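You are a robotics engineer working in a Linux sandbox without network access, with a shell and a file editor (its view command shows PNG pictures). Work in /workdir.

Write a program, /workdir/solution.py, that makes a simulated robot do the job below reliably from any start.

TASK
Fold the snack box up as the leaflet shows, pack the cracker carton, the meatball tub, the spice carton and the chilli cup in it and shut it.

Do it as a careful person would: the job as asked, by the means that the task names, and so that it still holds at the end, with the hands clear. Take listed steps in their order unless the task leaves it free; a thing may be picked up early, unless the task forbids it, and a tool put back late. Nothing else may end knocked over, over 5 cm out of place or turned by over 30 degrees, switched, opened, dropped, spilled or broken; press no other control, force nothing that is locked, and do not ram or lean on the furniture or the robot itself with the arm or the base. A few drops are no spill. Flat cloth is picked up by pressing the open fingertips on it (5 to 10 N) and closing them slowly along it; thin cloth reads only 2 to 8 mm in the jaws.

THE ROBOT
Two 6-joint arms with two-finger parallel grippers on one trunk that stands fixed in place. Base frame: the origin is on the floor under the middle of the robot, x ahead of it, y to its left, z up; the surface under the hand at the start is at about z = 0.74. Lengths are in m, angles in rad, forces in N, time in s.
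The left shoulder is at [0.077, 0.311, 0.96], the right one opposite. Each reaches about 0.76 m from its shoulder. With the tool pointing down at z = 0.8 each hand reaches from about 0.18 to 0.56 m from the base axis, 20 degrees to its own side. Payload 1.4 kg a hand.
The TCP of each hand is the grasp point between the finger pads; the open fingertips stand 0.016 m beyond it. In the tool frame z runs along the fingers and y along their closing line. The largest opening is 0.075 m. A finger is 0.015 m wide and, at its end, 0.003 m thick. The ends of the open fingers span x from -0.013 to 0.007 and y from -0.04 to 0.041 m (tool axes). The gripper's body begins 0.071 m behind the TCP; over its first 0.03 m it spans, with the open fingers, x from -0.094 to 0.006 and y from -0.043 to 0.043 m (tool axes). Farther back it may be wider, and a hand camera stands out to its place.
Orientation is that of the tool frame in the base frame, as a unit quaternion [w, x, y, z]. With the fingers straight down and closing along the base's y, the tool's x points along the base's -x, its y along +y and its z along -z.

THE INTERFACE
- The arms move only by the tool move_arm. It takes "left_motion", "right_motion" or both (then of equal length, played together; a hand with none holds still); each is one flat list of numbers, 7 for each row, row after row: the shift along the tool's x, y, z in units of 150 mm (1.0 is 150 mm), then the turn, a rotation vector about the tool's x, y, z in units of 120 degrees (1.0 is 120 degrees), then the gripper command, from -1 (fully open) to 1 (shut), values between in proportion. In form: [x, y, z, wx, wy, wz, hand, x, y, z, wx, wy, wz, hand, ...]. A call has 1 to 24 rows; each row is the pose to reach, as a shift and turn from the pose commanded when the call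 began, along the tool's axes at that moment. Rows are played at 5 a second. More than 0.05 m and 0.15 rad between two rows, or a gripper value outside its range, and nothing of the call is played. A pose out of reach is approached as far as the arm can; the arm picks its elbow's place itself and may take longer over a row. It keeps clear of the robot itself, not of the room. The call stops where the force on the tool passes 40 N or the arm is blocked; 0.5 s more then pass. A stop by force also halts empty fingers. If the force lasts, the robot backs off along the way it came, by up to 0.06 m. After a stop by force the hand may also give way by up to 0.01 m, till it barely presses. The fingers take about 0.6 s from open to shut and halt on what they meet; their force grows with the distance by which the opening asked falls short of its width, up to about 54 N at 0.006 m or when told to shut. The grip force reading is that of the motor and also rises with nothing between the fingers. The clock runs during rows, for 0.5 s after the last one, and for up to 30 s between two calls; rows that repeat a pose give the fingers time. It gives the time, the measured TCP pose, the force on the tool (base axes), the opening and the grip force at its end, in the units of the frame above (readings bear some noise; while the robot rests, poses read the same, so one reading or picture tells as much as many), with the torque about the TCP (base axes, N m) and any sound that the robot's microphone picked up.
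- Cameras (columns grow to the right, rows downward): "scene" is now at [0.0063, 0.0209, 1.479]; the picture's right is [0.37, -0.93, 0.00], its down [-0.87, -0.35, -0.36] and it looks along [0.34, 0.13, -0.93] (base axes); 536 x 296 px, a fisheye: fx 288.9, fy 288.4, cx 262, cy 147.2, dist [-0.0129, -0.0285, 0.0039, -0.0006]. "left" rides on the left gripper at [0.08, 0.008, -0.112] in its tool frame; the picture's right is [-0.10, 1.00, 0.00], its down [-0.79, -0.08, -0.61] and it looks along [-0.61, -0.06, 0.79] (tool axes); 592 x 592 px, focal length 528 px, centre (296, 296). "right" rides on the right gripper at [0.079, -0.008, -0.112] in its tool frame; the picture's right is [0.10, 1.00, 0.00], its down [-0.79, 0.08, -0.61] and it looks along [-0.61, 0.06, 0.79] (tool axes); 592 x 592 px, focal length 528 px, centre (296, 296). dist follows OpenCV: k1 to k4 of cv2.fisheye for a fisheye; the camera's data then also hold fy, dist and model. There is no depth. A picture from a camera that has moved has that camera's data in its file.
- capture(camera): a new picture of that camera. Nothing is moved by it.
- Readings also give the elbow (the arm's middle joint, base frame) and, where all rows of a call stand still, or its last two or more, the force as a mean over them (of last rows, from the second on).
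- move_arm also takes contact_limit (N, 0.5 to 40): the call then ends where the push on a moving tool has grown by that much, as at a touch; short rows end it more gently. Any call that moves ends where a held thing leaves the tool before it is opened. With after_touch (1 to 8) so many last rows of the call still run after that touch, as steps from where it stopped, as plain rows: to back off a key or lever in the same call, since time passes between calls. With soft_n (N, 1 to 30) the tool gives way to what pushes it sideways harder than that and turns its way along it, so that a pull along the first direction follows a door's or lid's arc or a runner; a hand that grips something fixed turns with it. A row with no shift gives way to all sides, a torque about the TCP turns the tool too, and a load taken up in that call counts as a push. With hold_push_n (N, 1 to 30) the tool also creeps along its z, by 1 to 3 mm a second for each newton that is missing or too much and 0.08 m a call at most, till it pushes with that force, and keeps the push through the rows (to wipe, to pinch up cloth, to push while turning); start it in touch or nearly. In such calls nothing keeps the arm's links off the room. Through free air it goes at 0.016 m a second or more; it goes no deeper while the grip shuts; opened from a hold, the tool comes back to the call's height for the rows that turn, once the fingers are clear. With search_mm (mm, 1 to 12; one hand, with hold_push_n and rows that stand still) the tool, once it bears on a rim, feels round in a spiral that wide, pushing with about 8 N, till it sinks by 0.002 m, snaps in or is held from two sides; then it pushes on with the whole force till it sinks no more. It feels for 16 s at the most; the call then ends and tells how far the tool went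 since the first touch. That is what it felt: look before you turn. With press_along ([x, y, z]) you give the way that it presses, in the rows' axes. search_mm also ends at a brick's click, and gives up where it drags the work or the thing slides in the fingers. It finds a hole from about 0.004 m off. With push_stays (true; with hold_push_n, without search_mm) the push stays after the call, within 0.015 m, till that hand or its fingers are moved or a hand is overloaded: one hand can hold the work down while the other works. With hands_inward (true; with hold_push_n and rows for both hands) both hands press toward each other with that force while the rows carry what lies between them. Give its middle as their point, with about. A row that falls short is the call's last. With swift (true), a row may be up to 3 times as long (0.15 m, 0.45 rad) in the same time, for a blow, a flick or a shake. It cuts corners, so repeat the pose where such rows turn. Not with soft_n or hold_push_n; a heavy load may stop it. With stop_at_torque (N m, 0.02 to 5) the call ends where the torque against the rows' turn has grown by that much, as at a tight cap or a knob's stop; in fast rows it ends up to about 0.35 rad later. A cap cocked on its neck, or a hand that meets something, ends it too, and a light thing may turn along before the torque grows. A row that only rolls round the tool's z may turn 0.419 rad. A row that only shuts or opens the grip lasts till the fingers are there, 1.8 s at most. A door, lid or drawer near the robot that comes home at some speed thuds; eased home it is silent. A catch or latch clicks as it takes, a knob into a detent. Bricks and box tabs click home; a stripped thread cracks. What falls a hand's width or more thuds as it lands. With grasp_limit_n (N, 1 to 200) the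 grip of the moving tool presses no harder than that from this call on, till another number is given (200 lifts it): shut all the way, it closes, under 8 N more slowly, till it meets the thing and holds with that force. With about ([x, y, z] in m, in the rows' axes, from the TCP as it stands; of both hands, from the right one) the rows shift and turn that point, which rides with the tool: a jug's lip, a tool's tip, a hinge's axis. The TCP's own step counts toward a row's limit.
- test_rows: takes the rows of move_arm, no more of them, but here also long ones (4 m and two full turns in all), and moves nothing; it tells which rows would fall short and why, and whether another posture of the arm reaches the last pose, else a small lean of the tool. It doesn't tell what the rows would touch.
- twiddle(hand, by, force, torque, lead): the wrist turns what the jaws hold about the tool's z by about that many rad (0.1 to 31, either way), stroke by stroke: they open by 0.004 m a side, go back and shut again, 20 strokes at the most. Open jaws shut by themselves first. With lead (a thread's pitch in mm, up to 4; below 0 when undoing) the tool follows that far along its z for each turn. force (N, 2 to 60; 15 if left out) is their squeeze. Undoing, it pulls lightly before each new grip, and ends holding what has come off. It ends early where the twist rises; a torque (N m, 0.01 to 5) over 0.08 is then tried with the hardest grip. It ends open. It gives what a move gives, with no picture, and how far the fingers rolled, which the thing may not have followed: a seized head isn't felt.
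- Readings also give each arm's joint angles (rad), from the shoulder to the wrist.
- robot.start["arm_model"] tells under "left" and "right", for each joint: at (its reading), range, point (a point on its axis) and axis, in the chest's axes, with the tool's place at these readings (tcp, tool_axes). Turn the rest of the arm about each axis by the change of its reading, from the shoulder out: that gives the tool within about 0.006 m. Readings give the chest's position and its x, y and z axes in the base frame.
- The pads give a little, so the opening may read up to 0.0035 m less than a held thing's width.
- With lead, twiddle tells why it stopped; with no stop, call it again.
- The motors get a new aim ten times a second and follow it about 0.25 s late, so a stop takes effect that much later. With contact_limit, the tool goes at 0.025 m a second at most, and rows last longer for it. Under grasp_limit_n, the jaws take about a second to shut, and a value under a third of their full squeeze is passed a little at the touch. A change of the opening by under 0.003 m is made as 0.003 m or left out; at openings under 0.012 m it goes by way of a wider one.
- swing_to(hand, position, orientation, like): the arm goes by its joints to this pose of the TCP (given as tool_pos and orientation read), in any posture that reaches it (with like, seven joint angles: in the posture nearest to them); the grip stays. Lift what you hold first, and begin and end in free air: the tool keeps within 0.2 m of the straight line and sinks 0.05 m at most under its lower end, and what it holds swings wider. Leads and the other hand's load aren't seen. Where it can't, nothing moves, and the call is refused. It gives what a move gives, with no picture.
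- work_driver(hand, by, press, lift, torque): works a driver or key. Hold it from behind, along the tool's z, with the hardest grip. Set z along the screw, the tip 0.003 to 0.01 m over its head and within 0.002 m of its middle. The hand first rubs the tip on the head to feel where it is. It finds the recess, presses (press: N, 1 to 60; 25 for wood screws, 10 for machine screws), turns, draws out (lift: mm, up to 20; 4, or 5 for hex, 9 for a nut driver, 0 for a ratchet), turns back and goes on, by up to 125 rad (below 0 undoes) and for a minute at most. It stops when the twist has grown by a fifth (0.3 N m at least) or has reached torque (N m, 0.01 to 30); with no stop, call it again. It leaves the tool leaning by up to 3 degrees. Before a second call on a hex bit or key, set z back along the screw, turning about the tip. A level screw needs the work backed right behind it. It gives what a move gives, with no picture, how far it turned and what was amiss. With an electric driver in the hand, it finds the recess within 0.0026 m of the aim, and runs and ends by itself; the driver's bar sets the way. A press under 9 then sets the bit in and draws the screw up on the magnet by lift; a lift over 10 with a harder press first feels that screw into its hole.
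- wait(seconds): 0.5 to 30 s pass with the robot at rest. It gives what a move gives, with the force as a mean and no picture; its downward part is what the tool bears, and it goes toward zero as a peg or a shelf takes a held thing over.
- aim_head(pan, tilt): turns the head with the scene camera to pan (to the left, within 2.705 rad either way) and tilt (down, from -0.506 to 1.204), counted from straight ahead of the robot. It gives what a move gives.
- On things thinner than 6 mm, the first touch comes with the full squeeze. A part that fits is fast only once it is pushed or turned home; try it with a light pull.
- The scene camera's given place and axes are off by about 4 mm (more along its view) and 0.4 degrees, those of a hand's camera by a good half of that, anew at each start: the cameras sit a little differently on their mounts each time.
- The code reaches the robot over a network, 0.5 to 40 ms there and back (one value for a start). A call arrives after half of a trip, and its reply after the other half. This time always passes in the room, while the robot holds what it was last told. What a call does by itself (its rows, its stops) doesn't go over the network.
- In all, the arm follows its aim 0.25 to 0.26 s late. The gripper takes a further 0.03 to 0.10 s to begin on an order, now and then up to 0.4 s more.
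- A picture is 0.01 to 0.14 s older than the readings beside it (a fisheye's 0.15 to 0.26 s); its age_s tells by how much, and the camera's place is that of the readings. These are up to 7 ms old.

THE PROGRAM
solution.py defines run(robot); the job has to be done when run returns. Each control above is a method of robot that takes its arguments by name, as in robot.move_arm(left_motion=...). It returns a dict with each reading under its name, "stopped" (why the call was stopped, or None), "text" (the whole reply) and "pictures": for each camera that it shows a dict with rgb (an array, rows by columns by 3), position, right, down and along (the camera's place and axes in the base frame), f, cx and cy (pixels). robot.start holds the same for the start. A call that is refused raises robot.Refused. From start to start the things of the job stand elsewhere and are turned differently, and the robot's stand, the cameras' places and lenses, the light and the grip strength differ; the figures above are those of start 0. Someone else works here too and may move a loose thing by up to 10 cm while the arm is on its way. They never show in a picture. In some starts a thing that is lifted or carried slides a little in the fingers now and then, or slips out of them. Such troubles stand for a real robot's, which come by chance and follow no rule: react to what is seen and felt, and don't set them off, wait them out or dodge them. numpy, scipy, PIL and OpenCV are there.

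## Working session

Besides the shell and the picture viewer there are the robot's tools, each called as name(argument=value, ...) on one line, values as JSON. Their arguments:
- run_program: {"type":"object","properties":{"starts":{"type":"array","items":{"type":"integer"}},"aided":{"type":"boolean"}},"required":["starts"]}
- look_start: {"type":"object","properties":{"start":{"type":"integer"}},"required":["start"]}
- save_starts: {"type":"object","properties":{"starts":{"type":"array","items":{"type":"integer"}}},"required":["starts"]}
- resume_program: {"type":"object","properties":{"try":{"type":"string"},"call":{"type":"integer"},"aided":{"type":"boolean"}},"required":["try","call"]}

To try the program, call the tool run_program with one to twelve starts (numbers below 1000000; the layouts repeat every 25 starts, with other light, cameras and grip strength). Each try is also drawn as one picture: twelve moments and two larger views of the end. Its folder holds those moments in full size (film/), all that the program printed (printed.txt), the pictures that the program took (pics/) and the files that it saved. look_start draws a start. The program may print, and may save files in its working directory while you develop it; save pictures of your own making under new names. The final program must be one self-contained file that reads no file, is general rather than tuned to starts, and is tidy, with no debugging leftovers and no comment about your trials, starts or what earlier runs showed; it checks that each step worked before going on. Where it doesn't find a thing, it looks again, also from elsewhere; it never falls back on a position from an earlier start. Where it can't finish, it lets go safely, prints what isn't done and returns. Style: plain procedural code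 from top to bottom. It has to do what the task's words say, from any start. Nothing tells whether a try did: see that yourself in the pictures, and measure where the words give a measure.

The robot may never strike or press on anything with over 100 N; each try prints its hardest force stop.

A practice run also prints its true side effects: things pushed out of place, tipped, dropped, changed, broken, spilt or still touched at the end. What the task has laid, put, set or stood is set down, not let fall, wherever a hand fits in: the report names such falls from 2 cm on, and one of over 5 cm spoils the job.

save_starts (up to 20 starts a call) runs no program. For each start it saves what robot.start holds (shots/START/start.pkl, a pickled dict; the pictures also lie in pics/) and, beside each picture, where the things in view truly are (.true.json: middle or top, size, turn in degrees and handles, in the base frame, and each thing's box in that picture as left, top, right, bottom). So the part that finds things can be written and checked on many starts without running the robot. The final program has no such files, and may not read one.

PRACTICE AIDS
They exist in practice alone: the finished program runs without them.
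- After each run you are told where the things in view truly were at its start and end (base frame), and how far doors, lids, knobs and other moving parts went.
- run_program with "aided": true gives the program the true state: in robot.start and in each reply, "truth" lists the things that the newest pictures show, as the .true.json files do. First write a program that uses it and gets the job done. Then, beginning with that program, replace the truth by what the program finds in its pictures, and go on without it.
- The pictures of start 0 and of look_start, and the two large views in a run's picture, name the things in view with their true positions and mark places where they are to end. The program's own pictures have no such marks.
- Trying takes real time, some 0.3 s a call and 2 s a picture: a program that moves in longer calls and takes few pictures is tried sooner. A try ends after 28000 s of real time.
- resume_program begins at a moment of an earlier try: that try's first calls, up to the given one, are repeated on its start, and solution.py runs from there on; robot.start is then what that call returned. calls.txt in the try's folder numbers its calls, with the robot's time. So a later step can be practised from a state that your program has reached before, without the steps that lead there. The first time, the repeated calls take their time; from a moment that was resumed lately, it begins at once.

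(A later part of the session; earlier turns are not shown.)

```bash
cd /workdir && cat src/e_look.py src/f_survey.py; cat tools/lv.py tools/ed.py tools/dry2.py; ls exp tools tmp | head -150
```

```text
# ------------------------------------------------------------------ looking

USUAL_ERRORS = vec(*[0] * 7, 0.0005, 0.002, 0.009, 0.009, 0, *[0] * 12)
ERROR_SPREAD = vec(*[0.02] * 3, *[0.05] * 3, 1e-6, 0.002, 0.003, 0.012, 0.015, 0.01, *[12] * 3, *[0.012] * 3, *[2.5] * 3, *[0.004] * 3)
PARKED = {"left": aim([250, 500, 980], lean(225, 15, -90), OPEN), "right": aim([200, -600, 980], lean(115, 15, -90), OPEN)}


def park():
    for hand in HANDS:
        if np.linalg.norm(S["aim"][hand]["tip"] - PARKED[hand]["tip"]) > 5:
            swing(hand, PARKED[hand])


def outlooks(hand, targets, count, far):
    """Aims in free air from which the hand's camera sees one of the targets steeply from above."""
    chance, room, goals = np.random.default_rng(S.setdefault("looks", 0)), room_around(hand, OPEN), []
    offset, turn = S["mount"][hand]
    S["looks"] += 1
    for _ in range(4000):
        axes = lean(*chance.uniform([0, 0, 0], [360, 50, 360]))
        sight = axes @ turn @ unit(vec(0, -0.2, 1))
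        goal = aim(chance.choice(targets) - chance.uniform(*far) * sight + axes @ (FINGER_END * Z - offset), axes, OPEN)
        if sight[2] < -0.64 and spare(hand, goal) > 0.2 and room(joints_for(hand, goal)) > 35:
            goals.append(goal)
            if len(goals) == count:
                break
    return goals


def telling_views(hand, goals, knobs, count, haste):
    """Those of the aims whose pictures together tell most about the knobs, in a short round."""
    news, q, known, chosen = [], joints_for(hand, S["aim"][hand]), np.eye(len(knobs)), []
    for goal in goals:
        view = {"camera": hand, "lens": S["lens"][hand], "q": joints_for(hand, goal), "nudge": np.zeros(6)}
        view["clear"] = clear_of_arms(view, (int(2 * view["lens"]["cy"]), int(2 * view["lens"]["cx"])))
        slopes = slopes_of(misfit_of(view, *card_edges(view)[:4]), knobs + own_knobs(view, LEEWAY))[1] / 3
        shared, own = slopes[:-6], slopes[-6:]
        news.append((shared @ shared.T - shared @ own.T @ np.linalg.solve(own @ own.T + np.eye(6), own @ shared.T), view["q"], goal))
    for _ in range(min(count, len(news))):
        gains = [np.linalg.slogdet(known + told)[1] - haste * np.linalg.norm(place - q) for told, place, _ in news]
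        chosen.append(news.pop(np.argmax(gains)))
        known = known + chosen[-1][0]
    while chosen:
        _, q, goal = chosen.pop(np.argmin([np.linalg.norm(place - q) for _, place, _ in chosen]))
        yield goal


def snap_from(hand, goal):
    """A view from this aim, or None where the arm doesn't get there."""
    if read_width(hand) < OPEN - 3:
        set_jaws(hand, OPEN)
    try:
        swing(hand, goal, rest=3)
    except Trouble:
        return None
    return snap(hand)


def support(views, panels=tuple(PANELS), afresh=True):
    """How many points of the panels' cut edges the views show where they are expected, and how many they should show."""
    for view in views * afresh:
        match_card(view, 3)
    rims, found = (np.concatenate(part) for part in zip(*[view["support"] for view in views]))
    among = RIM_CUT[rims] & np.isin(RIM_PANEL[rims], [list(PANELS).index(name) for name in panels])
    return int(found[among].sum()), int(among.sum())


def register(view):
    """Find by how much the camera of this view is off, the box's place being known. Tells whether that worked."""
    seeming, (place, axes) = search_box(view, S["box"][2] + np.arange(-8, 9, 2), 60)[0], camera_pose(view)
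    turn = rot(Z, S["box"][2] - seeming[2])
    moved = turn @ (place - [*seeming[:2], 0]) + [*S["box"][:2], 0]
    view["nudge"][:] = *((moved - place) @ axes), *unspin(axes.T @ turn @ axes)
    adjust([view], [], (20, 14, 8, 5, 3), leeway=(15, 0.05))
    found, expected = support([view])
    return found > max(40, 0.7 * expected)


def calibrate(hand, count):
    """Learn where the hand truly is, and how its joints drag, from views of the flat blank."""
    errors, views, drags = S["errors"][hand], [], []
    knobs = [(errors, i, USUAL_ERRORS[i], ERROR_SPREAD[i]) for i in range(24)]
    for _ in range(3):
        for goal in telling_views(hand, outlooks(hand, card_points(), 70, (200, 330)), knobs, count - len(views), 0):
            view = snap_from(hand, goal)
            if view and register(view):
                views.append(view)
                drags.append((joints_at(hand, *S["sent"][hand]) - view["q"]) * S["sense"][hand])
                adjust(views, knobs, (4,))
        if len(views) >= 0.8 * count:
            adjust(views, knobs, (3, 2))
            S["lag"][hand] = np.clip(np.median(drags, axis=0), 0, 3 * USUAL_LAG)
            return views
    raise Trouble("the " + hand + " hand's camera does not show the blank well enough")


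def agreement(views):
    found, expected = support(views)
    return found - 0.5 * expected


def place_knobs():
    return [(S["box"], i, S["box"][i], spread) for i, spread in enumerate((15, 15, 8))]


def doubt(name, doubtful):
    return 40 if name in doubtful else 1 if abs(S["angles"][name]) < 3 else 4


def angle_knobs(doubtful):
    return [(S["angles"], name, S["angles"][name], doubt(name, doubtful)) for name in CREASES]


def find_box(folds):
    """Park the arms and find the box in the scene picture; it is folded in one of these ways."""
    park()
    view, was, results = snap("scene"), S["box"], []
    for angles in folds:
        S["box"], S["angles"] = was, dict(angles)
        S["box"] = search_box(view, was[2] + np.arange(-45, 46, 3), 250)[0]
        adjust([view], place_knobs(), (8, 4))
        results.append((agreement([view]), S["box"], S["angles"]))
    _, S["box"], S["angles"] = max(results, key=lambda result: result[0])
    return view


def scan(views, name, spread):
    """Give the panel that angle at which the box's edges agree best with the views."""
    usual, results = S["angles"][name], []
    for angle in usual + np.arange(-4 * spread, 4 * spread + 1, 2 if "lid" in name or "back wall" in name else 4):
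        if -12 < angle < 165:
            S["angles"][name] = angle
            results.append((agreement(views) - 2 * ((angle - usual) / spread)**2, angle))
    S["angles"][name] = max(results, default=(0, usual))[1]


def fit_box(views, doubtful):
    """Fit the box's place and angles to the views. Tells whether they bear the result out."""
    adjust(views, place_knobs(), (16, 10, 6))
    for name in CREASES:
        found, expected = support(views, [name])
        if name in doubtful or found < 0.7 * (expected - 4):
            scan(views, name, 40 if name in doubtful else 6)
    adjust(views, place_knobs() + angle_knobs(doubtful), (6, 4, 3))
    seen = [support(views)] + [support(views, [name], False) for name in doubtful]
    return all(found > max(8, 0.6 * expected) for found, expected in seen)


def measure(views, doubtful, hands):
    """Add views from these hands, one after the other, till they tell how the box stands."""
    targets = [from_box(on_panel(name, [*np.mean(PANELS[name][3], axis=0), 1])) for name in ["base", *doubtful]]
    for hand in hands:
        goals = outlooks(hand, targets, 24, (230, 380))
        more = [snap_from(hand, goal) for goal in telling_views(hand, goals, place_knobs() + angle_knobs(doubtful), 2, 0.7)]
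        views += [view for view in more if view]
        if any(more) and fit_box(views, doubtful):
            return
        swing(hand, PARKED[hand])
    raise Trouble("the pictures do not show how the box stands")


def look(doubtful=(), before=None):
    """Measure where the box stands and how it is folded; before holds the angles that it had before the last step."""
    view = find_box([S["angles"]] + [before] * bool(doubtful))
    if S["calibrated"]:
        measure([view], doubtful, ("right", "left", "right", "left"))


# ------------------------------------------------------------------ the surroundings

LEAFLET = vec(193, 420, 265)  # how far it leans back, its width and its height
BOARD_TOP = 9


def brightness(view):
    return np.log(view["rgb"].mean(2) + 10)


def find_table_edge(view):
    """The x from which on the table lies: the farthest line across the top view at which the brightness steps."""
    image = top_view(view, np.where(view["clear"] & ~card_mask(view), brightness(view), np.nan).astype(np.float32))
    steps_seen = [0]
    for slope in np.linspace(-0.06, 0.06, 13):
        sheared = cv2.warpAffine(image, np.float32([[1, 0, 0], [slope, 1, -200 * slope]]), image.shape[::-1])[:130, 100:380]
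        step = sheared[2:] - sheared[:-2]
        strong = np.maximum((step > 0.08).sum(1), (step < -0.08).sum(1)) > np.maximum(40, 0.7 * np.isfinite(step).sum(1))
        steps_seen += list(TOP_STEP * np.flatnonzero(strong))
    return max(steps_seen)


def leaflet_points(x, y, yaw, across, up):
    return vec(x, y, TABLE) + np.stack([up, across, up], -1) * LEAFLET @ rot(Z, yaw).T


def find_leaflet(view):
    """Points all over the leaflet: the leaning sheet whose rim is brighter than what lies beside it."""
    image, best = np.where(view["clear"], brightness(view), np.nan).astype(np.float32), (-np.inf,)
    run, ends = np.linspace(0.02, 0.98, 16), np.ones(16)
    across, up = np.r_[run - 0.5, -ends / 2, ends / 2], np.r_[0 * ends, run * 0.8, run * 0.8]
    inward = np.r_[0 * ends, ends, -ends] * 0.015, np.r_[ends, 0 * ends, 0 * ends] * 0.02
    places = np.mgrid[480:840:5, -540:160:6, 0:1].reshape(3, -1, 1).transpose(1, 2, 0)
    for yaw in range(-36, 37, 2):
        inner, outer = (sample(image, project(view, places + leaflet_points(0, 0, yaw, across + s * inward[0], up + s * inward[1])))
                        for s in (1, -1))
        scores = np.nan_to_num(np.clip(inner - outer, -0.15, 0.15) - 0.04).sum(1)
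        best = max(best, (scores.max(), *places[scores.argmax(), 0, :2], yaw))
    return leaflet_points(*best[1:], *np.mgrid[-0.5:0.51:0.025, 0:1.01:0.025].reshape(2, -1))


def board_mask(view):
    red, green, blue = np.moveaxis(view["rgb"] + 3, -1, 0)
    return (green > 2.2 * blue) & (red > green) & (red < 1.7 * green)


def find_board(view):
    """The outline of the yellow board that the goods stand on."""
    yellow = top_view(view, np.uint8(board_mask(view)), BOARD_TOP)
    _, labels, sizes, _ = cv2.connectedComponentsWithStats(cv2.morphologyEx(yellow, cv2.MORPH_OPEN, np.ones((2, 2))))
    if len(sizes) < 2:
        raise Trouble("the goods' board is not in view")
    return cv2.boxPoints(cv2.minAreaRect(np.float32(TOP_GRID[labels == 1 + sizes[1:, 4].argmax(), :2])))


def board_points(height):
    a, b, c, d = np.c_[S["board"], [TABLE + height] * 4]
    return np.linspace(np.linspace(a, b, 25), np.linspace(d, c, 25), 25).reshape(-1, 3)


def survey():
    """With the arms out of the way, find the blank, the leaflet, the board and the table's edge."""
    S["box"], S["angles"] = vec(400, -200, 0), dict.fromkeys(CREASES, 0.0)
    park()
    for pan, tilt in ((0, 1.12), (-0.25, 1.18), (0.25, 1.05)):
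        call("aim_head", pan=pan, tilt=tilt)
        view = snap("scene")
        S["box"], cover = search_box(view, range(-180, 180, 3))
        if cover > 0.7:
            adjust([view], place_knobs(), (8, 4))
            S["edge"], S["board"] = find_table_edge(view), find_board(view)
            S["things"] = {"leaflet": find_leaflet(view), "board": board_points(35)}
            return
    raise Trouble("the flat box is not in view")
"lv.py run start first last [keys] [hands]: per-call view of a log"
import sys,pickle,glob,os; os.environ['DRY']='1'; sys.path[:0]=['/workdir/exp2']
from dev import *
L=pickle.load(open(f'/workdir/runs/{sys.argv[1]}_start{sys.argv[2]}/log.pkl','rb')); a,b=int(sys.argv[3]),int(sys.argv[4])
keys=sys.argv[5].split(',') if len(sys.argv)>5 and sys.argv[5] else []; hs=[h for h in HANDS if h[0] in (sys.argv[6] if len(sys.argv)>6 else 'lr')]
f=lambda v:' '.join('%.0f'%x for x in v); f1=lambda v:' '.join('%.1f'%x for x in v)
for e in L:
    if a<=e['n']<=b and 'hands' in e and not(e['where'].split('>')[-1].startswith(('swing','set_jaws')) and 'arrive' not in e['where']):
        s=f"{e['n']} {e['where'].split('>')[0 if 'bring' not in e['where'] else 1].split(':')[1]}>{e['where'].split('>')[-1][:9]}"
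        for h in hs:
            if h in e['moved'] or len(hs)==1:
                p=e.get('push',{}).get(h); fi=p[2] if p else 0
                s+=f" |{h[0]} {f(e['hands'][h][fi if fi>=0 else 2])}"+(f" ({f(e['hands'][h][fi if fi>=0 else 2]-p[1])}) F {f1(p[0])}" if p else '')+" w%.1f g%.0f"%e['hands'][h][3:]
        if 'snack box' in e['truth']:
            A=true_angles(e['truth']); s+=' | '+' '.join('%s=%.0f'%(k,A.get(NM[k],0)) for k in keys)+' b '+f(true_box(e['truth']))
        if '|l' in s or '|r' in s: print(s)
def sub(p,*pairs):
    p='/workdir/'+(p if '/' in p else 'src/'+p); s=open(p).read()
    for a,b in pairs:
        assert s.count(a)==1,(p,a,s.count(a)); s=s.replace(a,b)
    open(p,'w').write(s)
def between(p,a,b,new):
    p='/workdir/'+(p if '/' in p else 'src/'+p); s=open(p).read(); i=s.index(a); j=s.index(b,i) if b else len(s)
    open(p,'w').write(s[:i]+new+s[j:])
"""kinematic dry run of the src program over the saved layouts, with the guard model"""
import sys,os,json; os.environ['DRY']='1'
sys.path[:0]=['/workdir/tools','/workdir/exp2']
import dev,guard as G,kin
from dev import *
g=vars(dev); os.makedirs('/workdir/tmp/dry',exist_ok=True); os.chdir('/workdir/tmp/dry')
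W={}
def warn(kind,val):
    k=(where().split('>',1)[-1] if where().startswith('bring') else where(),kind); W[k]=min(W.get(k,1e9),val)
def quat(R): q=Rotation.from_matrix(R).as_quat(); return [q[3],*q[:3]]
def settle(h,goal):
    tcp,ax=links(h,joints_for(h,goal))[3:]; S['reply'].update({h+'_tool_pos':tcp/1000,h+'_orientation':quat(ax),h+'_gripper_width':goal['width']/1000,h+'_grasp_force':0})
def play(ways,*a,**k):
    P={h:commands(h,w) for h,w in ways.items()}; tree=KDTree(np.vstack(list(S['things'].values()))) if S['things'] else None; free='swing' in where()
    for i in range(len(next(iter(ways.values())))):
        for h in ways: S['sent'][h],S['aim'][h]=P[h][i],ways[h][i]
        c={h:(S['sent'][h][0]/1000,S['sent'][h][1],max(0,S['aim'][h]['width']-S['aim'][h]['squeeze'])/1000) for h in HANDS}
        for h in ways:
            q=joints_at(h,*S['sent'][h]); m=min((q-JOINT_LOW).min(),(JOINT_HIGH-q).min(),(q[2]-0.3)/2)
            if m<0.03: warn(h+' limit j%d'%(1+np.argmin(np.minimum(q-JOINT_LOW,JOINT_HIGH-q)-[0,0,.27,0,0,0])),np.degrees(m)); continue
            try:
                b=G.bodygap(h,*c[h])
                if b<12: warn(h+' body',b)
            except TypeError: warn(h+' ik',0)
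            if tree and not free:
                m,r=arm_balls(h,joints_for(h,ways[h][i]),ways[h][i]['width'],true=True); d=(tree.query(m)[0]-r).min()
                if d<5: warn(h+' things',d)
        try:
            a_=G.armgap(c['left'],c['right'])
            if a_<12: warn('arms',a_)
        except TypeError: pass
    for h in ways: settle(h,ways[h][-1])
class R:
    class Refused(Exception): pass
    def __init__(s,st): s.start=st
    def __getattr__(s,a): return lambda **k:{'text':''}
def arrive(h,goal):
    set_jaws(h,goal['width']); swing(h,goal)
def look(*a): park()
def survey():
    n=CUR[0]; f=f'/workdir/tmp/lay{n}.pkl'; S['angles']=dict.fromkeys(CREASES,0.); S['box']=vec(400,-200,0)
    if not os.path.exists(f):
        v=view_of('scene',S['robot'].start['pictures']['scene']); pickle.dump((search_box(v,range(-180,180,3))[0],find_table_edge(v),find_board(v),find_leaflet(v)),open(f,'wb'))
    S['box'],S['edge'],S['board'],L=pickle.load(open(f,'rb')); S['things']={'leaflet':L,'board':board_points(35)}; park()
    if n in(2,14,17,21): del S['things']['leaflet']
CUR=[0]
def attempt(panels,step,*a):
    try: step(*a)
    except Trouble as e: warn(step.__name__+' TROUBLE '+str(e),0); raise
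    park()
    if step is slide:
        P=card_points(); warn('slid to %s'%S['box'].round(),0) if not stands_at(a[0]) else 0
_wb=ways_with_box
def ways_with_box(hands,place):
    first=S['box']; t=KDTree(np.vstack([board_points(5)]+[S['things'].get('leaflet',board_points(5))]))
    for S['box'] in np.linspace(first,place,12)[1:]:
        d=t.query(card_points(30))[0].min()
        if d<15: warn('card to things',d)
    S['box']=first; return _wb(hands,place)
g.update(play=play,arrive=arrive,look=look,survey=survey,learn_hands=lambda c:None,attempt=attempt,ways_with_box=ways_with_box,read_push=lambda *a:np.zeros(3))
if len(sys.argv)>2: exec(open(sys.argv[2]).read())
A={}
for n in eval(sys.argv[1]):
    CUR[0]=n; W.clear(); S.clear(); st=pickle.load(open(f'/workdir/shots/{n}/start.pkl','rb')); st['text']=''
    D.update(n=0,log=[],truth={},marks={},fold=0,first=0,cheat=False,stop=os.environ.get('STOP'))
    try: run(R(st))
    except Trouble as e:
        if 'dev stop' not in str(e): print(n,'FAIL',e,state())
    for k,v in W.items(): A.setdefault(k,[]).append(f'{n}:{v:.0f}')
for k,v in A.items(): print(k[0][-70:],'|',k[1],'|',' '.join(v))
exp:
__pycache__
dev.py
e1.py
e10.py
e11.py
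e12.py
e2.py
e3.py
e4.py
e5.py
e6.py
e7.py
e8.py
e9.py
f1.py
f2.py
f3.py
g1.py
g2.py
g3.py
g4.py
g5.py
g6.py
g7.py
g8.py
h1.py
h2.py
h3.py
h4.py
h5.py
h6.py
h7.py
h8.py
h9.py
i1.py
i2.py
i3.py
i4.py
i5.py
i6.py
i7.py
i8.py
i9.py
j1.py
j2.py
j3.py
j4.py
j5.py
j6.py
j7.py
j8.py
lib.py
ops.py

tmp:
a.png
bl.py
blk.py
cal.pkl
cal4.pkl
dry
err4.pkl
guard.pkl
lay0.pkl
lay0.png
lay1.png
lay10.pkl
lay18.pkl
lay23.pkl
lay4.pkl
p1.py
p10.py
p2.py
p3.py
p4.py
p5.py
p6.py
p7.py
p8.py
p9.py
t1.py
t2.py
t3.py
t4.py
t5.py
views.pkl
views2.pkl

tools:
__pycache__
ba.py
bodyfit.py
cal1.py
cal2.py
cal3.py
cal5.py
cal6.py
cal7.py
crop.py
dry.py
dry2.py
dv.py
ed.py
edgefit.py
fixv.py
flatfit.py
fo.py
geom.py
guard.py
guardfit.py
hl.py
kin.py
kin0.py
l2.sh
last.sh
lay2.py
layouts.py
lg.sh
lv.py
mkcal.py
off.py
ov.py
pics.py
pl.py
stiff.py
t.py
tips.py
```

```bash
cd /workdir && cat exp/i4.py exp/i5.py exp/j6.py exp/j8.py; cat runs/091_start22/log.txt | cut -c1-200
```

```text
import sys; sys.path.insert(0,'/workdir/exp')
from h6 import *
h='right'; l='left'
G=lambda a,**k:wallgrip(1,-50,-22,0,a,**k)
def fw_up():
    a=S['angles']['far side']
    swing(h,G(a,w=30,sq=0,up=45)); move(h,[G(a,w=30,sq=0,up=40),G(a,w=30,sq=0)])
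    move(h,[G(a)],rest=3,grasp_limit_n=40); rep(h,'pinch')
    g=G(a); piv=from_box([0,-324,0]); T=rot(rot(Z,S['box'][1])@X,4.5)
    move(h,[dict(g,tip=piv+T@(g['tip']-piv)+6*Z,axes=T@g['axes'])],step=10); rep(h,'lifted')
    R=tilted(-30,42,90)
    swing(l,at([0,215,60],R,0)); move(l,[at([0,205,15],R,0),at([0,200,3],R,0),at([0,168,3],R,0)],step=10); rep(l,'under')
    move(h,[g,G(86,F=(0,0,-14))],step=10); rep(h,'down'); mark('under')
    def go(P,**k):
        m=both(l,steps(S['aim'][l],P,14,8),close=4,**k)
        if m>14: raise Exception('stuck')
    T=lambda y,z,ly:at([0,y,z],tilted(-30,ly,90),0)
    go([T(164,18,42),T(151,35,42)]); go([T(131,55,40)]); go([T(113,68,36)]); go([T(95,74,33)]); go([T(75,76,30)]); cap('left'); mark('fw')
def sig(s,ly,w,F,u=172):
    wt=min(90,0.85*s); return iw(90,wt,s-wt,ly,w,u,F=F,off=1.5)
def roll():
    move(h,[G(89,F=(0,0,-16))],step=10); rep(h,'up')
    move(l,[sig(15,28,0,2,174)]); rep(l,'',-1)
    for P in ([(28,28,5,3),(45,22,25,3)],[(60,16,45,5),(75,10,55,5)],[(90,5,55,6)],[(105,0,50,4)],[(118,0,47,5)]):
        m=shove(l,[sig(*p) for p in P],most=12); cap('left'); print(angles())
        if m>14: raise Exception('stuck')
    mark('118')
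    R=tilted(-30,0,90)
    for z,w,F in((28,36,6),(22,27,4),(17,18,3),(15,9,2)):
        move(l,[at([0,83,z],R,w,1,(0,0,-F))],step=5,rest=1,grasp_limit_n=40); cap('left'); rep(l,w,1)
    move(l,[at([0,83,15],R,9,1,(0,0,-2),9)],rest=3); cap('left'); rep(l,w,1)
    mark('rolled')
    move(l,[at([0,92,15],R,30,1)],rest=2); rep(l,'open',1); move(l,[at([0,92,80],R,30,1)]); cap('left'); print(angles()); 
    move(h,[G(88,w=30,sq=0)],rest=2); move(h,[G(88,w=30,sq=0,up=50)]); truth('scene'); print(angles()); mark('free')
def run(robot):
    start(robot,('068',179))
    try: fw_up(); roll()
    except Exception as e: print('FAIL',e)
    finally: finish()
import sys; sys.path.insert(0,'/workdir/exp')
from i4 import *
def roll():
    move(h,[G(89,F=(0,0,-16))],step=10); rep(h,'up')
    move(l,[sig(15,28,0,2,174)]); rep(l,'',-1)
    for P in ([(28,28,5,3),(45,22,25,3)],[(60,16,45,5),(75,10,55,5)],[(90,5,55,6)],[(105,0,50,4)]):
        m=shove(l,[sig(*p,u=174) for p in P],most=12)
        if m>14: raise Exception('stuck')
    mark('105')
    R=tilted(-30,0,90)
    for z,w in((36,44),(28,39),(22,35),(17,30)):
        shove(l,[at([0,83-w,z],R,w,-1,(0,0,-6))],most=15,close=2); cap('left'); print(angles())
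    for w in(22,15,9):
        move(l,[at([0,83,16],R,w,1,(0,0,-3))],step=5,rest=1,grasp_limit_n=40,persist=1); cap('left'); rep(l,w,1)
    move(l,[at([0,83,15],R,9,1,(0,0,-2),9)],rest=3); cap('left'); rep(l,w,1)
    mark('rolled')
    move(l,[at([0,92,15],R,30,1)],rest=2); rep(l,'open',1); move(l,[at([0,92,80],R,30,1)]); cap('left'); print(angles()); 
    move(h,[G(88,w=30,sq=0)],rest=2); move(h,[G(88,w=30,sq=0,up=50)]); truth('scene'); print(angles()); mark('free')
def run(robot):
    start(robot,('069',206))
    try: roll()
    except Exception as e: print('FAIL',e)
    finally: finish()
import sys; sys.path.insert(0,'/workdir/exp')
from j5 import *
def on_bw(b,lam,w,F=0,r=43,off=2,x=-10,Fz=0):
    ch={'back wall':b}; p=on_panel('back wall',(x,-81.5-r,-off),ch)
    return at(p,rot(X,lam)@tilted(-15,0,90),w,-1,(0,F,Fz))
def rear(): return to_box(read_tip(h,-1))
def duo(g,share=0.45):
    L=dict(S['aim'][l],force=-16*Z-share*g['force']*[1,1,0]); return play({h:[g],l:[L]})
def bw_push():
    b0=S['angles']['back wall']
    move(h,[dict(S['aim'][h],width=8,squeeze=0)]); g=on_bw(b0,57,8,off=1); swing(h,shifted(g,(0,-45,8))); move(h,[shifted(g,(0,-15,0))],step=10)
    F=0.5
    for b in(b0+8,40,50,60,70,78,84,90):
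        for _ in range(4):
            g=on_bw(b,57+min(9,(b-b0)/4),8,F,Fz=-0.25*F); duo(g); miss=to_box(g['tip'])[1]-rear()[1]
            F=np.clip(F+0.2*miss,0,10)
            if miss<2: break
        rep(h,'%.0f F %.1f miss %.1f'%(b,F,miss),-1)
        if b in(50,70,90): cap('left')
    mark('bw up'); F=min(F,8)
    for lam,w in((60,20),(55,35),(48,50),(42,60),(36,62)):
        duo(on_bw(90,lam,w,F,r=38,Fz=-3)); rep(h,lam,-1)
    cap('left'); truth('scene'); mark('lid down')
def run(robot):
    start(robot,('082',471)); S['leaflet']=600
    try: bw_push()
    except Exception as e: print('FAIL',e); raise
    finally: finish()
import sys; sys.path.insert(0,'/workdir/exp')
from j7 import *
def straddle(z,F,Fz,lam=30,w=68):
    return at([-12,-84+w*np.cos(np.radians(lam)),z],rot(X,lam)@tilted(-15,0,90),w,1,(0,F,-Fz))
def tuck():
    back=at([-12,-85,35],rot(X,38)@tilted(-15,0,90),64,-1); R=tilted(-10,50,90); t=to_box(read_tip(l)); x=-12
    move(h,[dict(back,force=1.5*Y)]); rep(h,'right',-1)
    move(l,[at(t,R,0),at(t+[0,6,6],R,0),at([x,115,70],R,0),at([x,110,100],R,0)],step=12)
    truth('scene'); print(angles())
    for y,z in((92,94),(84,86),(74,81),(64,78),(54,76),(53,67),(54,58)):
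        m=work({l:[at([x,y,z],R,0)],h:[back]},firm=4.5,close=3); rep(l,'%d %d m %.1f'%(y,z,m)); rep(h,'',-1)
        if y==54: cap('left')
    mark('tucked'); F=min(4,read_push(l)@-Y); g=at([x,58,58],R,0,0,(0,-F,0))
    for z,Fz,lam in((68,2,34),(62,5,30),(58,7,28),(55,9,26)):
        play({l:[g],h:[straddle(z,F,Fz,lam)]}); rep(h,'down',1); rep(l)
    cap('left'); t=to_box(read_tip(l))
    for f in(0.5,0): play({l:[at([x,t[1]+(76-t[1])*(1-f),60],R,0,0,-f*F*Y)],h:[straddle(53,f*F,9,26)]})
    move(l,[at([10,100,70],R,0),at([10,100,100],R,0)],step=12); truth('scene'); print(angles()); cap('left')
    R=tilted(-10,30,90); move(l,[at([0,58,105],R,0)]); move(l,[at([0,58,70],R,0),at([0,58,60],R,0,0,(0,0,-4)),at([0,58,52],R,0,0,(0,0,-10))],step=6,rest=1); rep(l,'press')
    g=dict(S['aim'][h],force=0*Z); move(h,[g,shifted(g,(0,-12,10)),shifted(g,(0,-40,60))],step=12); rep(l,'right off')
    lift_off(l,60); cap('left'); truth('scene'); print(angles()); call('wait',seconds=10); truth('scene'); print(angles())
def run(robot):
    start(robot,('083',502)); S['leaflet']=600
    try: tuck()
    except Exception as e: print('FAIL',e); raise
    finally: finish()
6 survey edge 243 board low 106 leaflet [ 650.4 -341.5] [679.6  77.5] box [ 482.6 -118.1  -12.7]  box 485 -117 y-13 z0 t0
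19 cal left 5 (1169, 1236) joints [-0.3  0.2  0.  -6.   0.   1.5] base [-30.4  -3.6   3.9] lag [0.2 0.5 0.3 0.3 0.2 0.2] nudge 0.25 40s
32 cal right 6 (769, 819) joints [-0.  -0.3 -0.1  1.3 -1.  -4.3] base [ 5.1 -0.8 -5.3] lag [0.3 0.6 0.1 0.3 0.4 0.3] nudge 0.30 37s
# 34 slide [ 368. -235.    0.] 
  >> 52 bring_to:41>slide:92>work:320 stopped in row 1 (left hand): the arm was blocked (hand on something outside); the commanded pose is now the m
Trying again: the left or right arm stopped: stopped in row 1 (left hand): the arm was blocked (hand on something outside); the commanded pose is now the measured one
65 t=149  box 486 -117 y-13 z1 t0 | off [0.2 1.2 0.1]  26s
# 65 slide [ 368. -235.    0.] 
  >> 84 bring_to:41>slide:92>work:320 stopped in row 1 (left hand): the arm was blocked (hand on something outside); the commanded pose is now the m
Trying again: the left or right arm stopped: stopped in row 1 (left hand): the arm was blocked (hand on something outside); the commanded pose is now the measured one
97 t=205  box 483 -123 y-12 z1 t0 | off [-0.5  1.5 -0.1]  27s
# 97 slide [ 368. -235.    0.] 145 t=273  box 385 -227 y0 z1 t0 | off [ 0.9  0.6 -0.2]  22s
# 145 slide [ 368. -235.    0.] 175 t=322  box 373 -233 y-1 z1 t0 | off [0.2 0.8 0.3]  18s
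201 cal left 11 (2303, 2404) joints [-0.5  0.3 -0.7 -6.2  0.   1.2] base [-32.1  -3.8   2.7] lag [0.1 0.7 0.  0.  0.4 0.2] nudge 0.58 58s
227 cal right 10 (1312, 1340) joints [ 0.  -0.5  0.3  1.  -0.9 -4. ] base [ 3.5 -1.7 -1.7] lag [0.4 0.6 0.6 0.2 0.3 0.1] nudge 0.46 55s
# 229 lift_side far 261 t=512 Sf=22 Eff=1 Efn=1 Ebf=1 box 373 -235 y-1 z1 t0 | off [ 0.3  0.7 -0.7]  20s
# 261 raise_side far 300 t=582 Sf=78 Eff=-1 Efn=1 Ebf=-1 box 373 -237 y-2 z1 t0 | off [-0.5  1.2 -0.2]  24s
# 300 carry [ 420. -235.    0.] 316 t=616 Sf=78 Eff=-1 Efn=1 Ebf=-1 box 419 -235 y0 z1 t0 | off [-0.3  1.1 -0.6]  17s
# 316 lift_side near 349 t=672 Sf=78 Sn=22 Eff=-1 Efn=1 WT=1 Ebf=-1 box 423 -238 y0 z1 t0 | off [-0.8  1.6  0. ]  17s
# 349 raise_side near 
  >> 372 raise_side:61>work:320 stopped in row 1 (left hand): the arm was blocked (hand on something outside); the commanded pose is now the m
Trying again: the right or left arm stopped: stopped in row 1 (left hand): the arm was blocked (hand on something outside); the commanded pose is now the measured one
386 t=729 Sf=77 Sn=28 Eff=-1 Efn=1 WT=1 Ebf=-1 box 446 -237 y5 z1 t0 | off [-0.6  1.4  0.3]  20s
# 386 carry [ 420. -235.    0.] 402 t=759 Sf=78 Sn=28 Eff=-1 Efn=1 WT=1 Ebf=-1 box 424 -235 y0 z1 t0 | off [-0.4  1.5  0.2]  13s
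# 402 raise_side near 436 t=815 Sf=78 Sn=31 Eff=-1 WT=1 Ebf=-1 box 438 -234 y4 z1 t0 | off [-0.2  1.4  0.3]  21s
# 436 carry [ 420. -235.    0.] 453 t=850 Sf=78 Sn=31 Eff=-1 WT=1 Ebf=-1 box 418 -235 y0 z1 t0 | off [-1.1  0.6 -0. ]  16s
# 453 raise_side near 
  >> 473 raise_side:61>work:320 stopped in row 1 (left hand): the arm was blocked (hand on something outside); the commanded pose is now the m
Trying again: the right or left arm stopped: stopped in row 1 (left hand): the arm was blocked (hand on something outside); the commanded pose is now the measured one
485 t=901 Sf=78 Sn=31 Eff=-1 WT=1 Ebf=-1 box 435 -236 y3 z1 t0 | off [-1.2  0.4  0.1]  27s
# 485 raise_side near 520 t=962 Sf=78 Sn=78 Eff=-1 Efn=-1 WT=1 Ebf=-1 box 440 -237 y5 z1 t0 | off [-0.4  1.3 -0.4]  23s
# 520 carry [ 368. -235.    0.] 536 t=995 Sf=77 Sn=78 Eff=-1 Efn=-1 WT=1 Ebf=-1 box 378 -231 y0 z1 t0 | off [-0.  -0.  -0.1]  17s
# 536 turn_front_ear far 560 t=1047 Sf=78 Sn=78 Eff=76 Ebf=-1 box 383 -235 y1 z1 t0 | off [ 0.1  0.5 -0.7]  19s
# 560 carry [ 368. -235.    0.] 576 t=1077 Sf=78 Sn=77 Eff=76 Ebf=-1 box 370 -234 y0 z1 t0 | off [ 0.4  0.2 -0.2]  15s
# 576 turn_front_ear near 601 t=1134 Sf=78 Sn=78 Eff=76 Efn=76 Ebf=-1 box 370 -235 y0 z1 t0 | off [ 0.5 -0.2 -0.5]  23s
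# 601 roll_front_wall 
  >> 664 roll_front_wall:164>shove:342 stopped in row 1 (left hand): the force on the tool passed its limit at 40 N (the readings are from after the 
Trying again: the left or right arm stopped: stopped in row 1 (left hand): the force on the tool passed its limit at 40 N (the readings are from after the stop); the commanded pose is now the measured
  fit not borne out 3 (488, 635) [('FW', (0, 5)), ('WT', (0, 0)), ('IW', (73, 122))]
  fit not borne out 5 (861, 1131) [('FW', (0, 9)), ('WT', (0, 2)), ('IW', (106, 188))]
  fit not borne out 7 (1132, 1521) [('FW', (0, 11)), ('WT', (0, 3)), ('IW', (142, 273))]
  fit not borne out 9 (1402, 1922) [('FW', (0, 14)), ('WT', (1, 2)), ('IW', (190, 364))]
  LOOK FAILED the pictures do not show how the box stands
699 t=1339 Sf=78 Sn=77 Eff=78 Efn=77 FW=52 WT=52 IW=28 box 367 -217 y1 z1 t0 | off [-0.2 -0.4 -0.7] {'FW': 48, 'WT': 57, 'IW': 114} 150s
# 699 carry [ 368. -235.    0.] 715 t=1367 Sf=78 Sn=77 Eff=77 Efn=77 FW=50 WT=52 IW=28 box 368 -231 y0 z1 t0 | off [-0.6  0.1 -0.4]  15s
# 715 roll_front_wall   fit not borne out 3 (622, 669) [('FW', (2, 2)), ('WT', (1, 2)), ('IW', (29, 44))]
  fit not borne out 5 (1008, 1098) [('FW', (4, 6)), ('WT', (3, 4)), ('IW', (37, 69))]
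  fit not borne out 7 (1259, 1385) [('FW', (6, 6)), ('WT', (2, 2)), ('IW', (130, 186))]
  fit not borne out 9 (1716, 1895) [('FW', (6, 6)), ('WT', (1, 1)), ('IW', (148, 205))]
  LOOK FAILED the pictures do not show how the box stands
804 t=1554 Sf=78 Sn=75 Eff=76 Efn=75 FW=16 WT=41 IW=22 box 369 -198 y-2 z1 t0 | off [-0.2  0.2 -0.1] {'WT': 89, 'IW': 33} 123s
# 804 carry [ 368. -235.    0.] 820 t=1583 Sf=78 Sn=75 Eff=75 Efn=75 FW=16 WT=41 IW=22 box 367 -234 y-1 z1 t0 | off [-0.2  0.6  0.2] {'IW': -3} 14s
# 820 roll_front_wall   fit not borne out 3 (649, 695) [('FW', (3, 4)), ('WT', (0, 1)), ('IW', (111, 111))]
  fit not borne out 5 (1192, 1288) [('FW', (4, 5)), ('WT', (2, 2)), ('IW', (219, 226))]
  fit not borne out 7 (1445, 1570) [('FW', (4, 5)), ('WT', (2, 2)), ('IW', (260, 270))]
  fit not borne out 9 (2043, 2198) [('FW', (6, 7)), ('WT', (1, 2)), ('IW', (371, 383))]
  LOOK FAILED the pictures do not show how the box stands
901 t=1766 Sf=78 Sn=75 Eff=76 Efn=75 FW=15 WT=44 IW=24 box 373 -194 y-4 z1 t0 | off [-0.6  0.5  0.1] {'WT': -3, 'IW': 4} 127s
# 901 carry [ 368. -235.    0.] 917 t=1796 Sf=78 Sn=75 Eff=75 Efn=75 FW=15 WT=44 IW=24 box 370 -230 y-1 z1 t0 | off [-0.5  0.7 -0.3] {'WT': -4, 'IW': 3} 14s
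# 917 roll_front_wall   fit not borne out 3 (601, 635) [('FW', (3, 4)), ('WT', (1, 1)), ('IW', (88, 90))]
  fit not borne out 5 (1032, 1109) [('FW', (4, 6)), ('WT', (1, 1)), ('IW', (160, 164))]
  fit not borne out 7 (1436, 1536) [('FW', (5, 8)), ('WT', (1, 1)), ('IW', (253, 257))]
  fit not borne out 9 (2039, 2163) [('FW', (6, 9)), ('WT', (1, 1)), ('IW', (360, 365))]
  LOOK FAILED the pictures do not show how the box stands
998 t=1965 Sf=78 Sn=75 Eff=76 Efn=75 FW=15 WT=44 IW=24 box 372 -199 y-3 z1 t0 | off [-0.8 -0.1 -0.7]  118s
FAIL the inner wall does not stay folded 
END 998 t=1965 real 2306s Sf=78 Sn=75 Eff=76 Efn=75 FW=15 WT=44 IW=24 box 372 -199 y-3 z1 t0
```

View /workdir/start0/pics/000_scene.png

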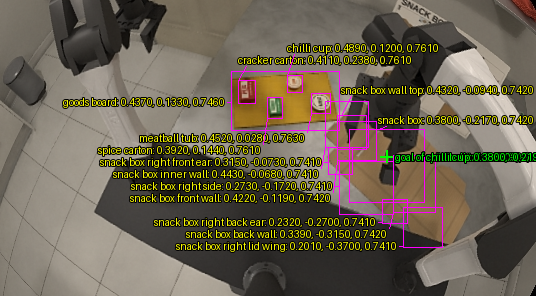

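```bash
cd /workdir && python3 tools/lv.py 091 22 349 373 Sn r | cut -c1-150; echo; python3 tools/lv.py 091 22 261 292 Sf r | cut -c1-150
```

```text
350 57>set_jaws: |r -58 52 199 (0 -1 -1) F -0.1 0.0 0.5 w59.8 g0 | Sn=22 b 423 -238 0
351 57>swing:100 |r -116 -46 61 (1 -1 -1) F -0.1 0.1 0.1 w59.8 g0 | Sn=22 b 423 -238 0
353 58>swing:100 |r -116 -46 61 (1 -1 -1) F -0.2 0.0 0.3 w59.8 g0 | Sn=22 b 423 -238 0
355 58>press:23 |r -116 -46 61 (1 -1 -1) F -0.1 0.1 0.1 w59.8 g0 | Sn=22 b 423 -238 0
356 58>press:24 |r -116 -46 61 (0 -1 -1) F -0.1 0.1 0.2 w59.8 g0 | Sn=22 b 423 -239 0
357 58>press:25 |r -116 -46 61 (0 -1 -1) F -0.1 0.1 0.2 w59.8 g0 | Sn=22 b 423 -239 0
358 59>raise_sid |r -148 -45 11 (-1 0 -3) F -0.3 -0.9 3.5 w59.8 g0 | Sn=22 b 423 -239 0
359 60>raise_sid |r -131 -47 4 (6 -2 -0) F 2.9 0.5 -0.7 w60.2 g1 | Sn=23 b 425 -239 1
360 61>work:320 |r -131 -48 4 (7 -3 -0) F 3.7 0.8 -0.7 w60.2 g2 | Sn=23 b 425 -239 1
361 61>work:320 |r -126 -47 12 (9 -2 1) F 3.5 1.3 -0.9 w60.2 g2 | Sn=32 b 426 -239 1
362 61>work:320 |r -124 -46 17 (7 -1 0) F 3.1 1.4 0.1 w60.2 g1 | Sn=36 b 426 -238 1
363 61>work:320 |r -121 -46 22 (6 -1 0) F 3.2 1.3 1.0 w60.2 g2 | Sn=40 b 427 -238 1
364 61>work:320 |r -114 -47 25 (8 -2 -1) F 3.2 1.3 1.4 w60.2 g2 | Sn=46 b 430 -238 2
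365 61>work:320 |r -110 -47 28 (7 -2 -2) F 3.0 1.2 2.6 w60.2 g2 | Sn=51 b 432 -237 2
366 61>work:320 |r -102 -48 31 (9 -3 -2) F 2.6 1.0 2.9 w60.2 g1 | Sn=55 b 436 -236 4
367 61>work:320 |r -102 -48 30 (9 -3 -3) F 2.0 0.8 4.2 w60.2 g1 | Sn=55 b 436 -236 4
368 61>work:320 |r -100 -48 32 (10 -3 -1) F 2.6 1.2 1.1 w60.2 g1 | Sn=56 b 437 -236 4
369 61>work:320 |r -104 -48 31 (7 -3 -2) F 1.8 1.1 3.1 w60.2 g1 | Sn=52 b 437 -236 4
370 61>work:320 |r -104 -46 31 (0 -1 -4) F 1.6 0.4 5.1 w60.2 g2 | Sn=52 b 437 -236 4
371 61>work:320 |r -102 -47 33 (-5 -2 -4) F 2.0 0.1 3.6 w60.2 g1 | Sn=54 b 437 -236 4
372 61>work:320 |r -76 -49 35 w59.8 g0 | Sn=28 b 446 -237 5

262 57>set_jaws: |r -123 52 137 (0 2 -1) F -0.0 -0.3 0.3 w59.8 g0 | Sf=22 b 373 -235 -1
263 57>swing:100 |r 116 -47 63 (0 -2 0) F -0.3 0.0 0.6 w59.8 g0 | Sf=22 b 373 -235 -1
265 58>swing:100 |r 117 -47 63 (0 -2 0) F -0.3 0.1 0.5 w59.8 g0 | Sf=22 b 373 -235 -1
267 58>press:23 |r 117 -47 63 (0 -2 0) F -0.3 0.1 0.4 w59.8 g0 | Sf=22 b 373 -235 -1
268 58>press:24 |r 117 -47 63 (0 -2 0) F -0.3 -0.0 0.6 w59.8 g0 | Sf=22 b 373 -235 -1
269 58>press:25 |r 117 -47 63 (0 -2 0) F -0.3 -0.0 0.6 w59.8 g0 | Sf=22 b 373 -235 -1
270 59>raise_sid |r 144 -44 13 (-2 1 -2) F -0.1 -0.4 0.9 w59.8 g0 | Sf=22 b 373 -235 -1
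271 60>raise_sid |r 132 -47 1 (-6 -2 -4) F -3.5 0.0 0.6 w60.2 g2 | Sf=23 b 373 -235 -2
272 61>work:320 |r 130 -46 4 (-7 -1 -2) F -4.3 0.2 0.2 w60.2 g2 | Sf=26 b 373 -235 -2
273 61>work:320 |r 128 -45 8 (-7 -0 -3) F -4.4 0.3 0.7 w60.5 g2 | Sf=33 b 373 -235 -2
274 61>work:320 |r 125 -47 12 (-6 -2 -5) F -4.7 0.4 1.1 w60.5 g2 | Sf=38 b 372 -235 -2
275 61>work:320 |r 120 -46 17 (-6 -1 -5) F -4.6 0.5 0.8 w60.5 g2 | Sf=45 b 372 -236 -2
276 61>work:320 |r 117 -46 21 (-5 -1 -5) F -4.6 0.6 0.8 w60.5 g3 | Sf=51 b 372 -236 -2
277 61>work:320 |r 110 -46 26 (-7 -1 -4) F -4.6 0.7 1.4 w60.5 g2 | Sf=61 b 372 -236 -2
278 61>work:320 |r 101 -47 30 (-9 -2 -4) F -4.3 0.7 0.7 w60.5 g2 | Sf=71 b 372 -236 -2
279 61>work:320 |r 101 -46 30 (-9 -1 -3) F -3.5 0.8 -0.5 w60.2 g2 | Sf=72 b 372 -236 -2
280 61>work:320 |r 102 -46 31 (-8 -1 -2) F -2.5 0.8 -0.8 w60.2 g2 | Sf=71 b 372 -236 -2
281 61>work:320 |r 105 -46 31 (-5 -1 -2) F -2.1 0.9 -0.7 w60.2 g2 | Sf=68 b 372 -236 -2
282 61>work:320 |r 105 -45 31 (1 -0 -4) F -2.7 0.6 1.4 w60.2 g2 | Sf=68 b 372 -236 -2
283 61>work:320 |r 96 -46 33 (-2 -1 -4) F -3.3 0.3 1.7 w60.2 g1 | Sf=79 b 371 -236 -2
284 62>raise_sid |r 105 -46 33 (11 -1 -2) F -1.0 0.2 -0.9 w6.8 g16 | Sf=69 b 371 -236 -2
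285 63>raise_sid |r 67 -48 29 (-3 -3 1) F 5.5 1.7 -7.3 w2.0 g59 | Sf=130 b 373 -236 -2
286 66>raise_sid |r 62 -47 20 (-2 -2 -1) F -3.5 0.4 -11.9 w25.8 g3 | Sf=140 b 373 -236 -2
287 67>raise_sid |r 98 -47 33 (2 -2 -1) F -0.5 -0.0 0.6 w33.7 g0 | Sf=82 b 373 -236 -2
288 69>raise_sid |r 97 -45 74 (1 -0 -1) F -0.1 0.1 0.1 w33.7 g0 | Sf=78 b 373 -236 -2
289 70>let_go:59 |r 97 -45 74 (1 -0 -1) F -0.1 0.1 0.0 w33.7 g0 | Sf=78 b 373 -237 -2
290 70>let_go:63 |r 97 -45 74 (1 -0 -1) F -0.3 -0.0 0.4 w33.7 g0 | Sf=78 b 373 -237 -2
```

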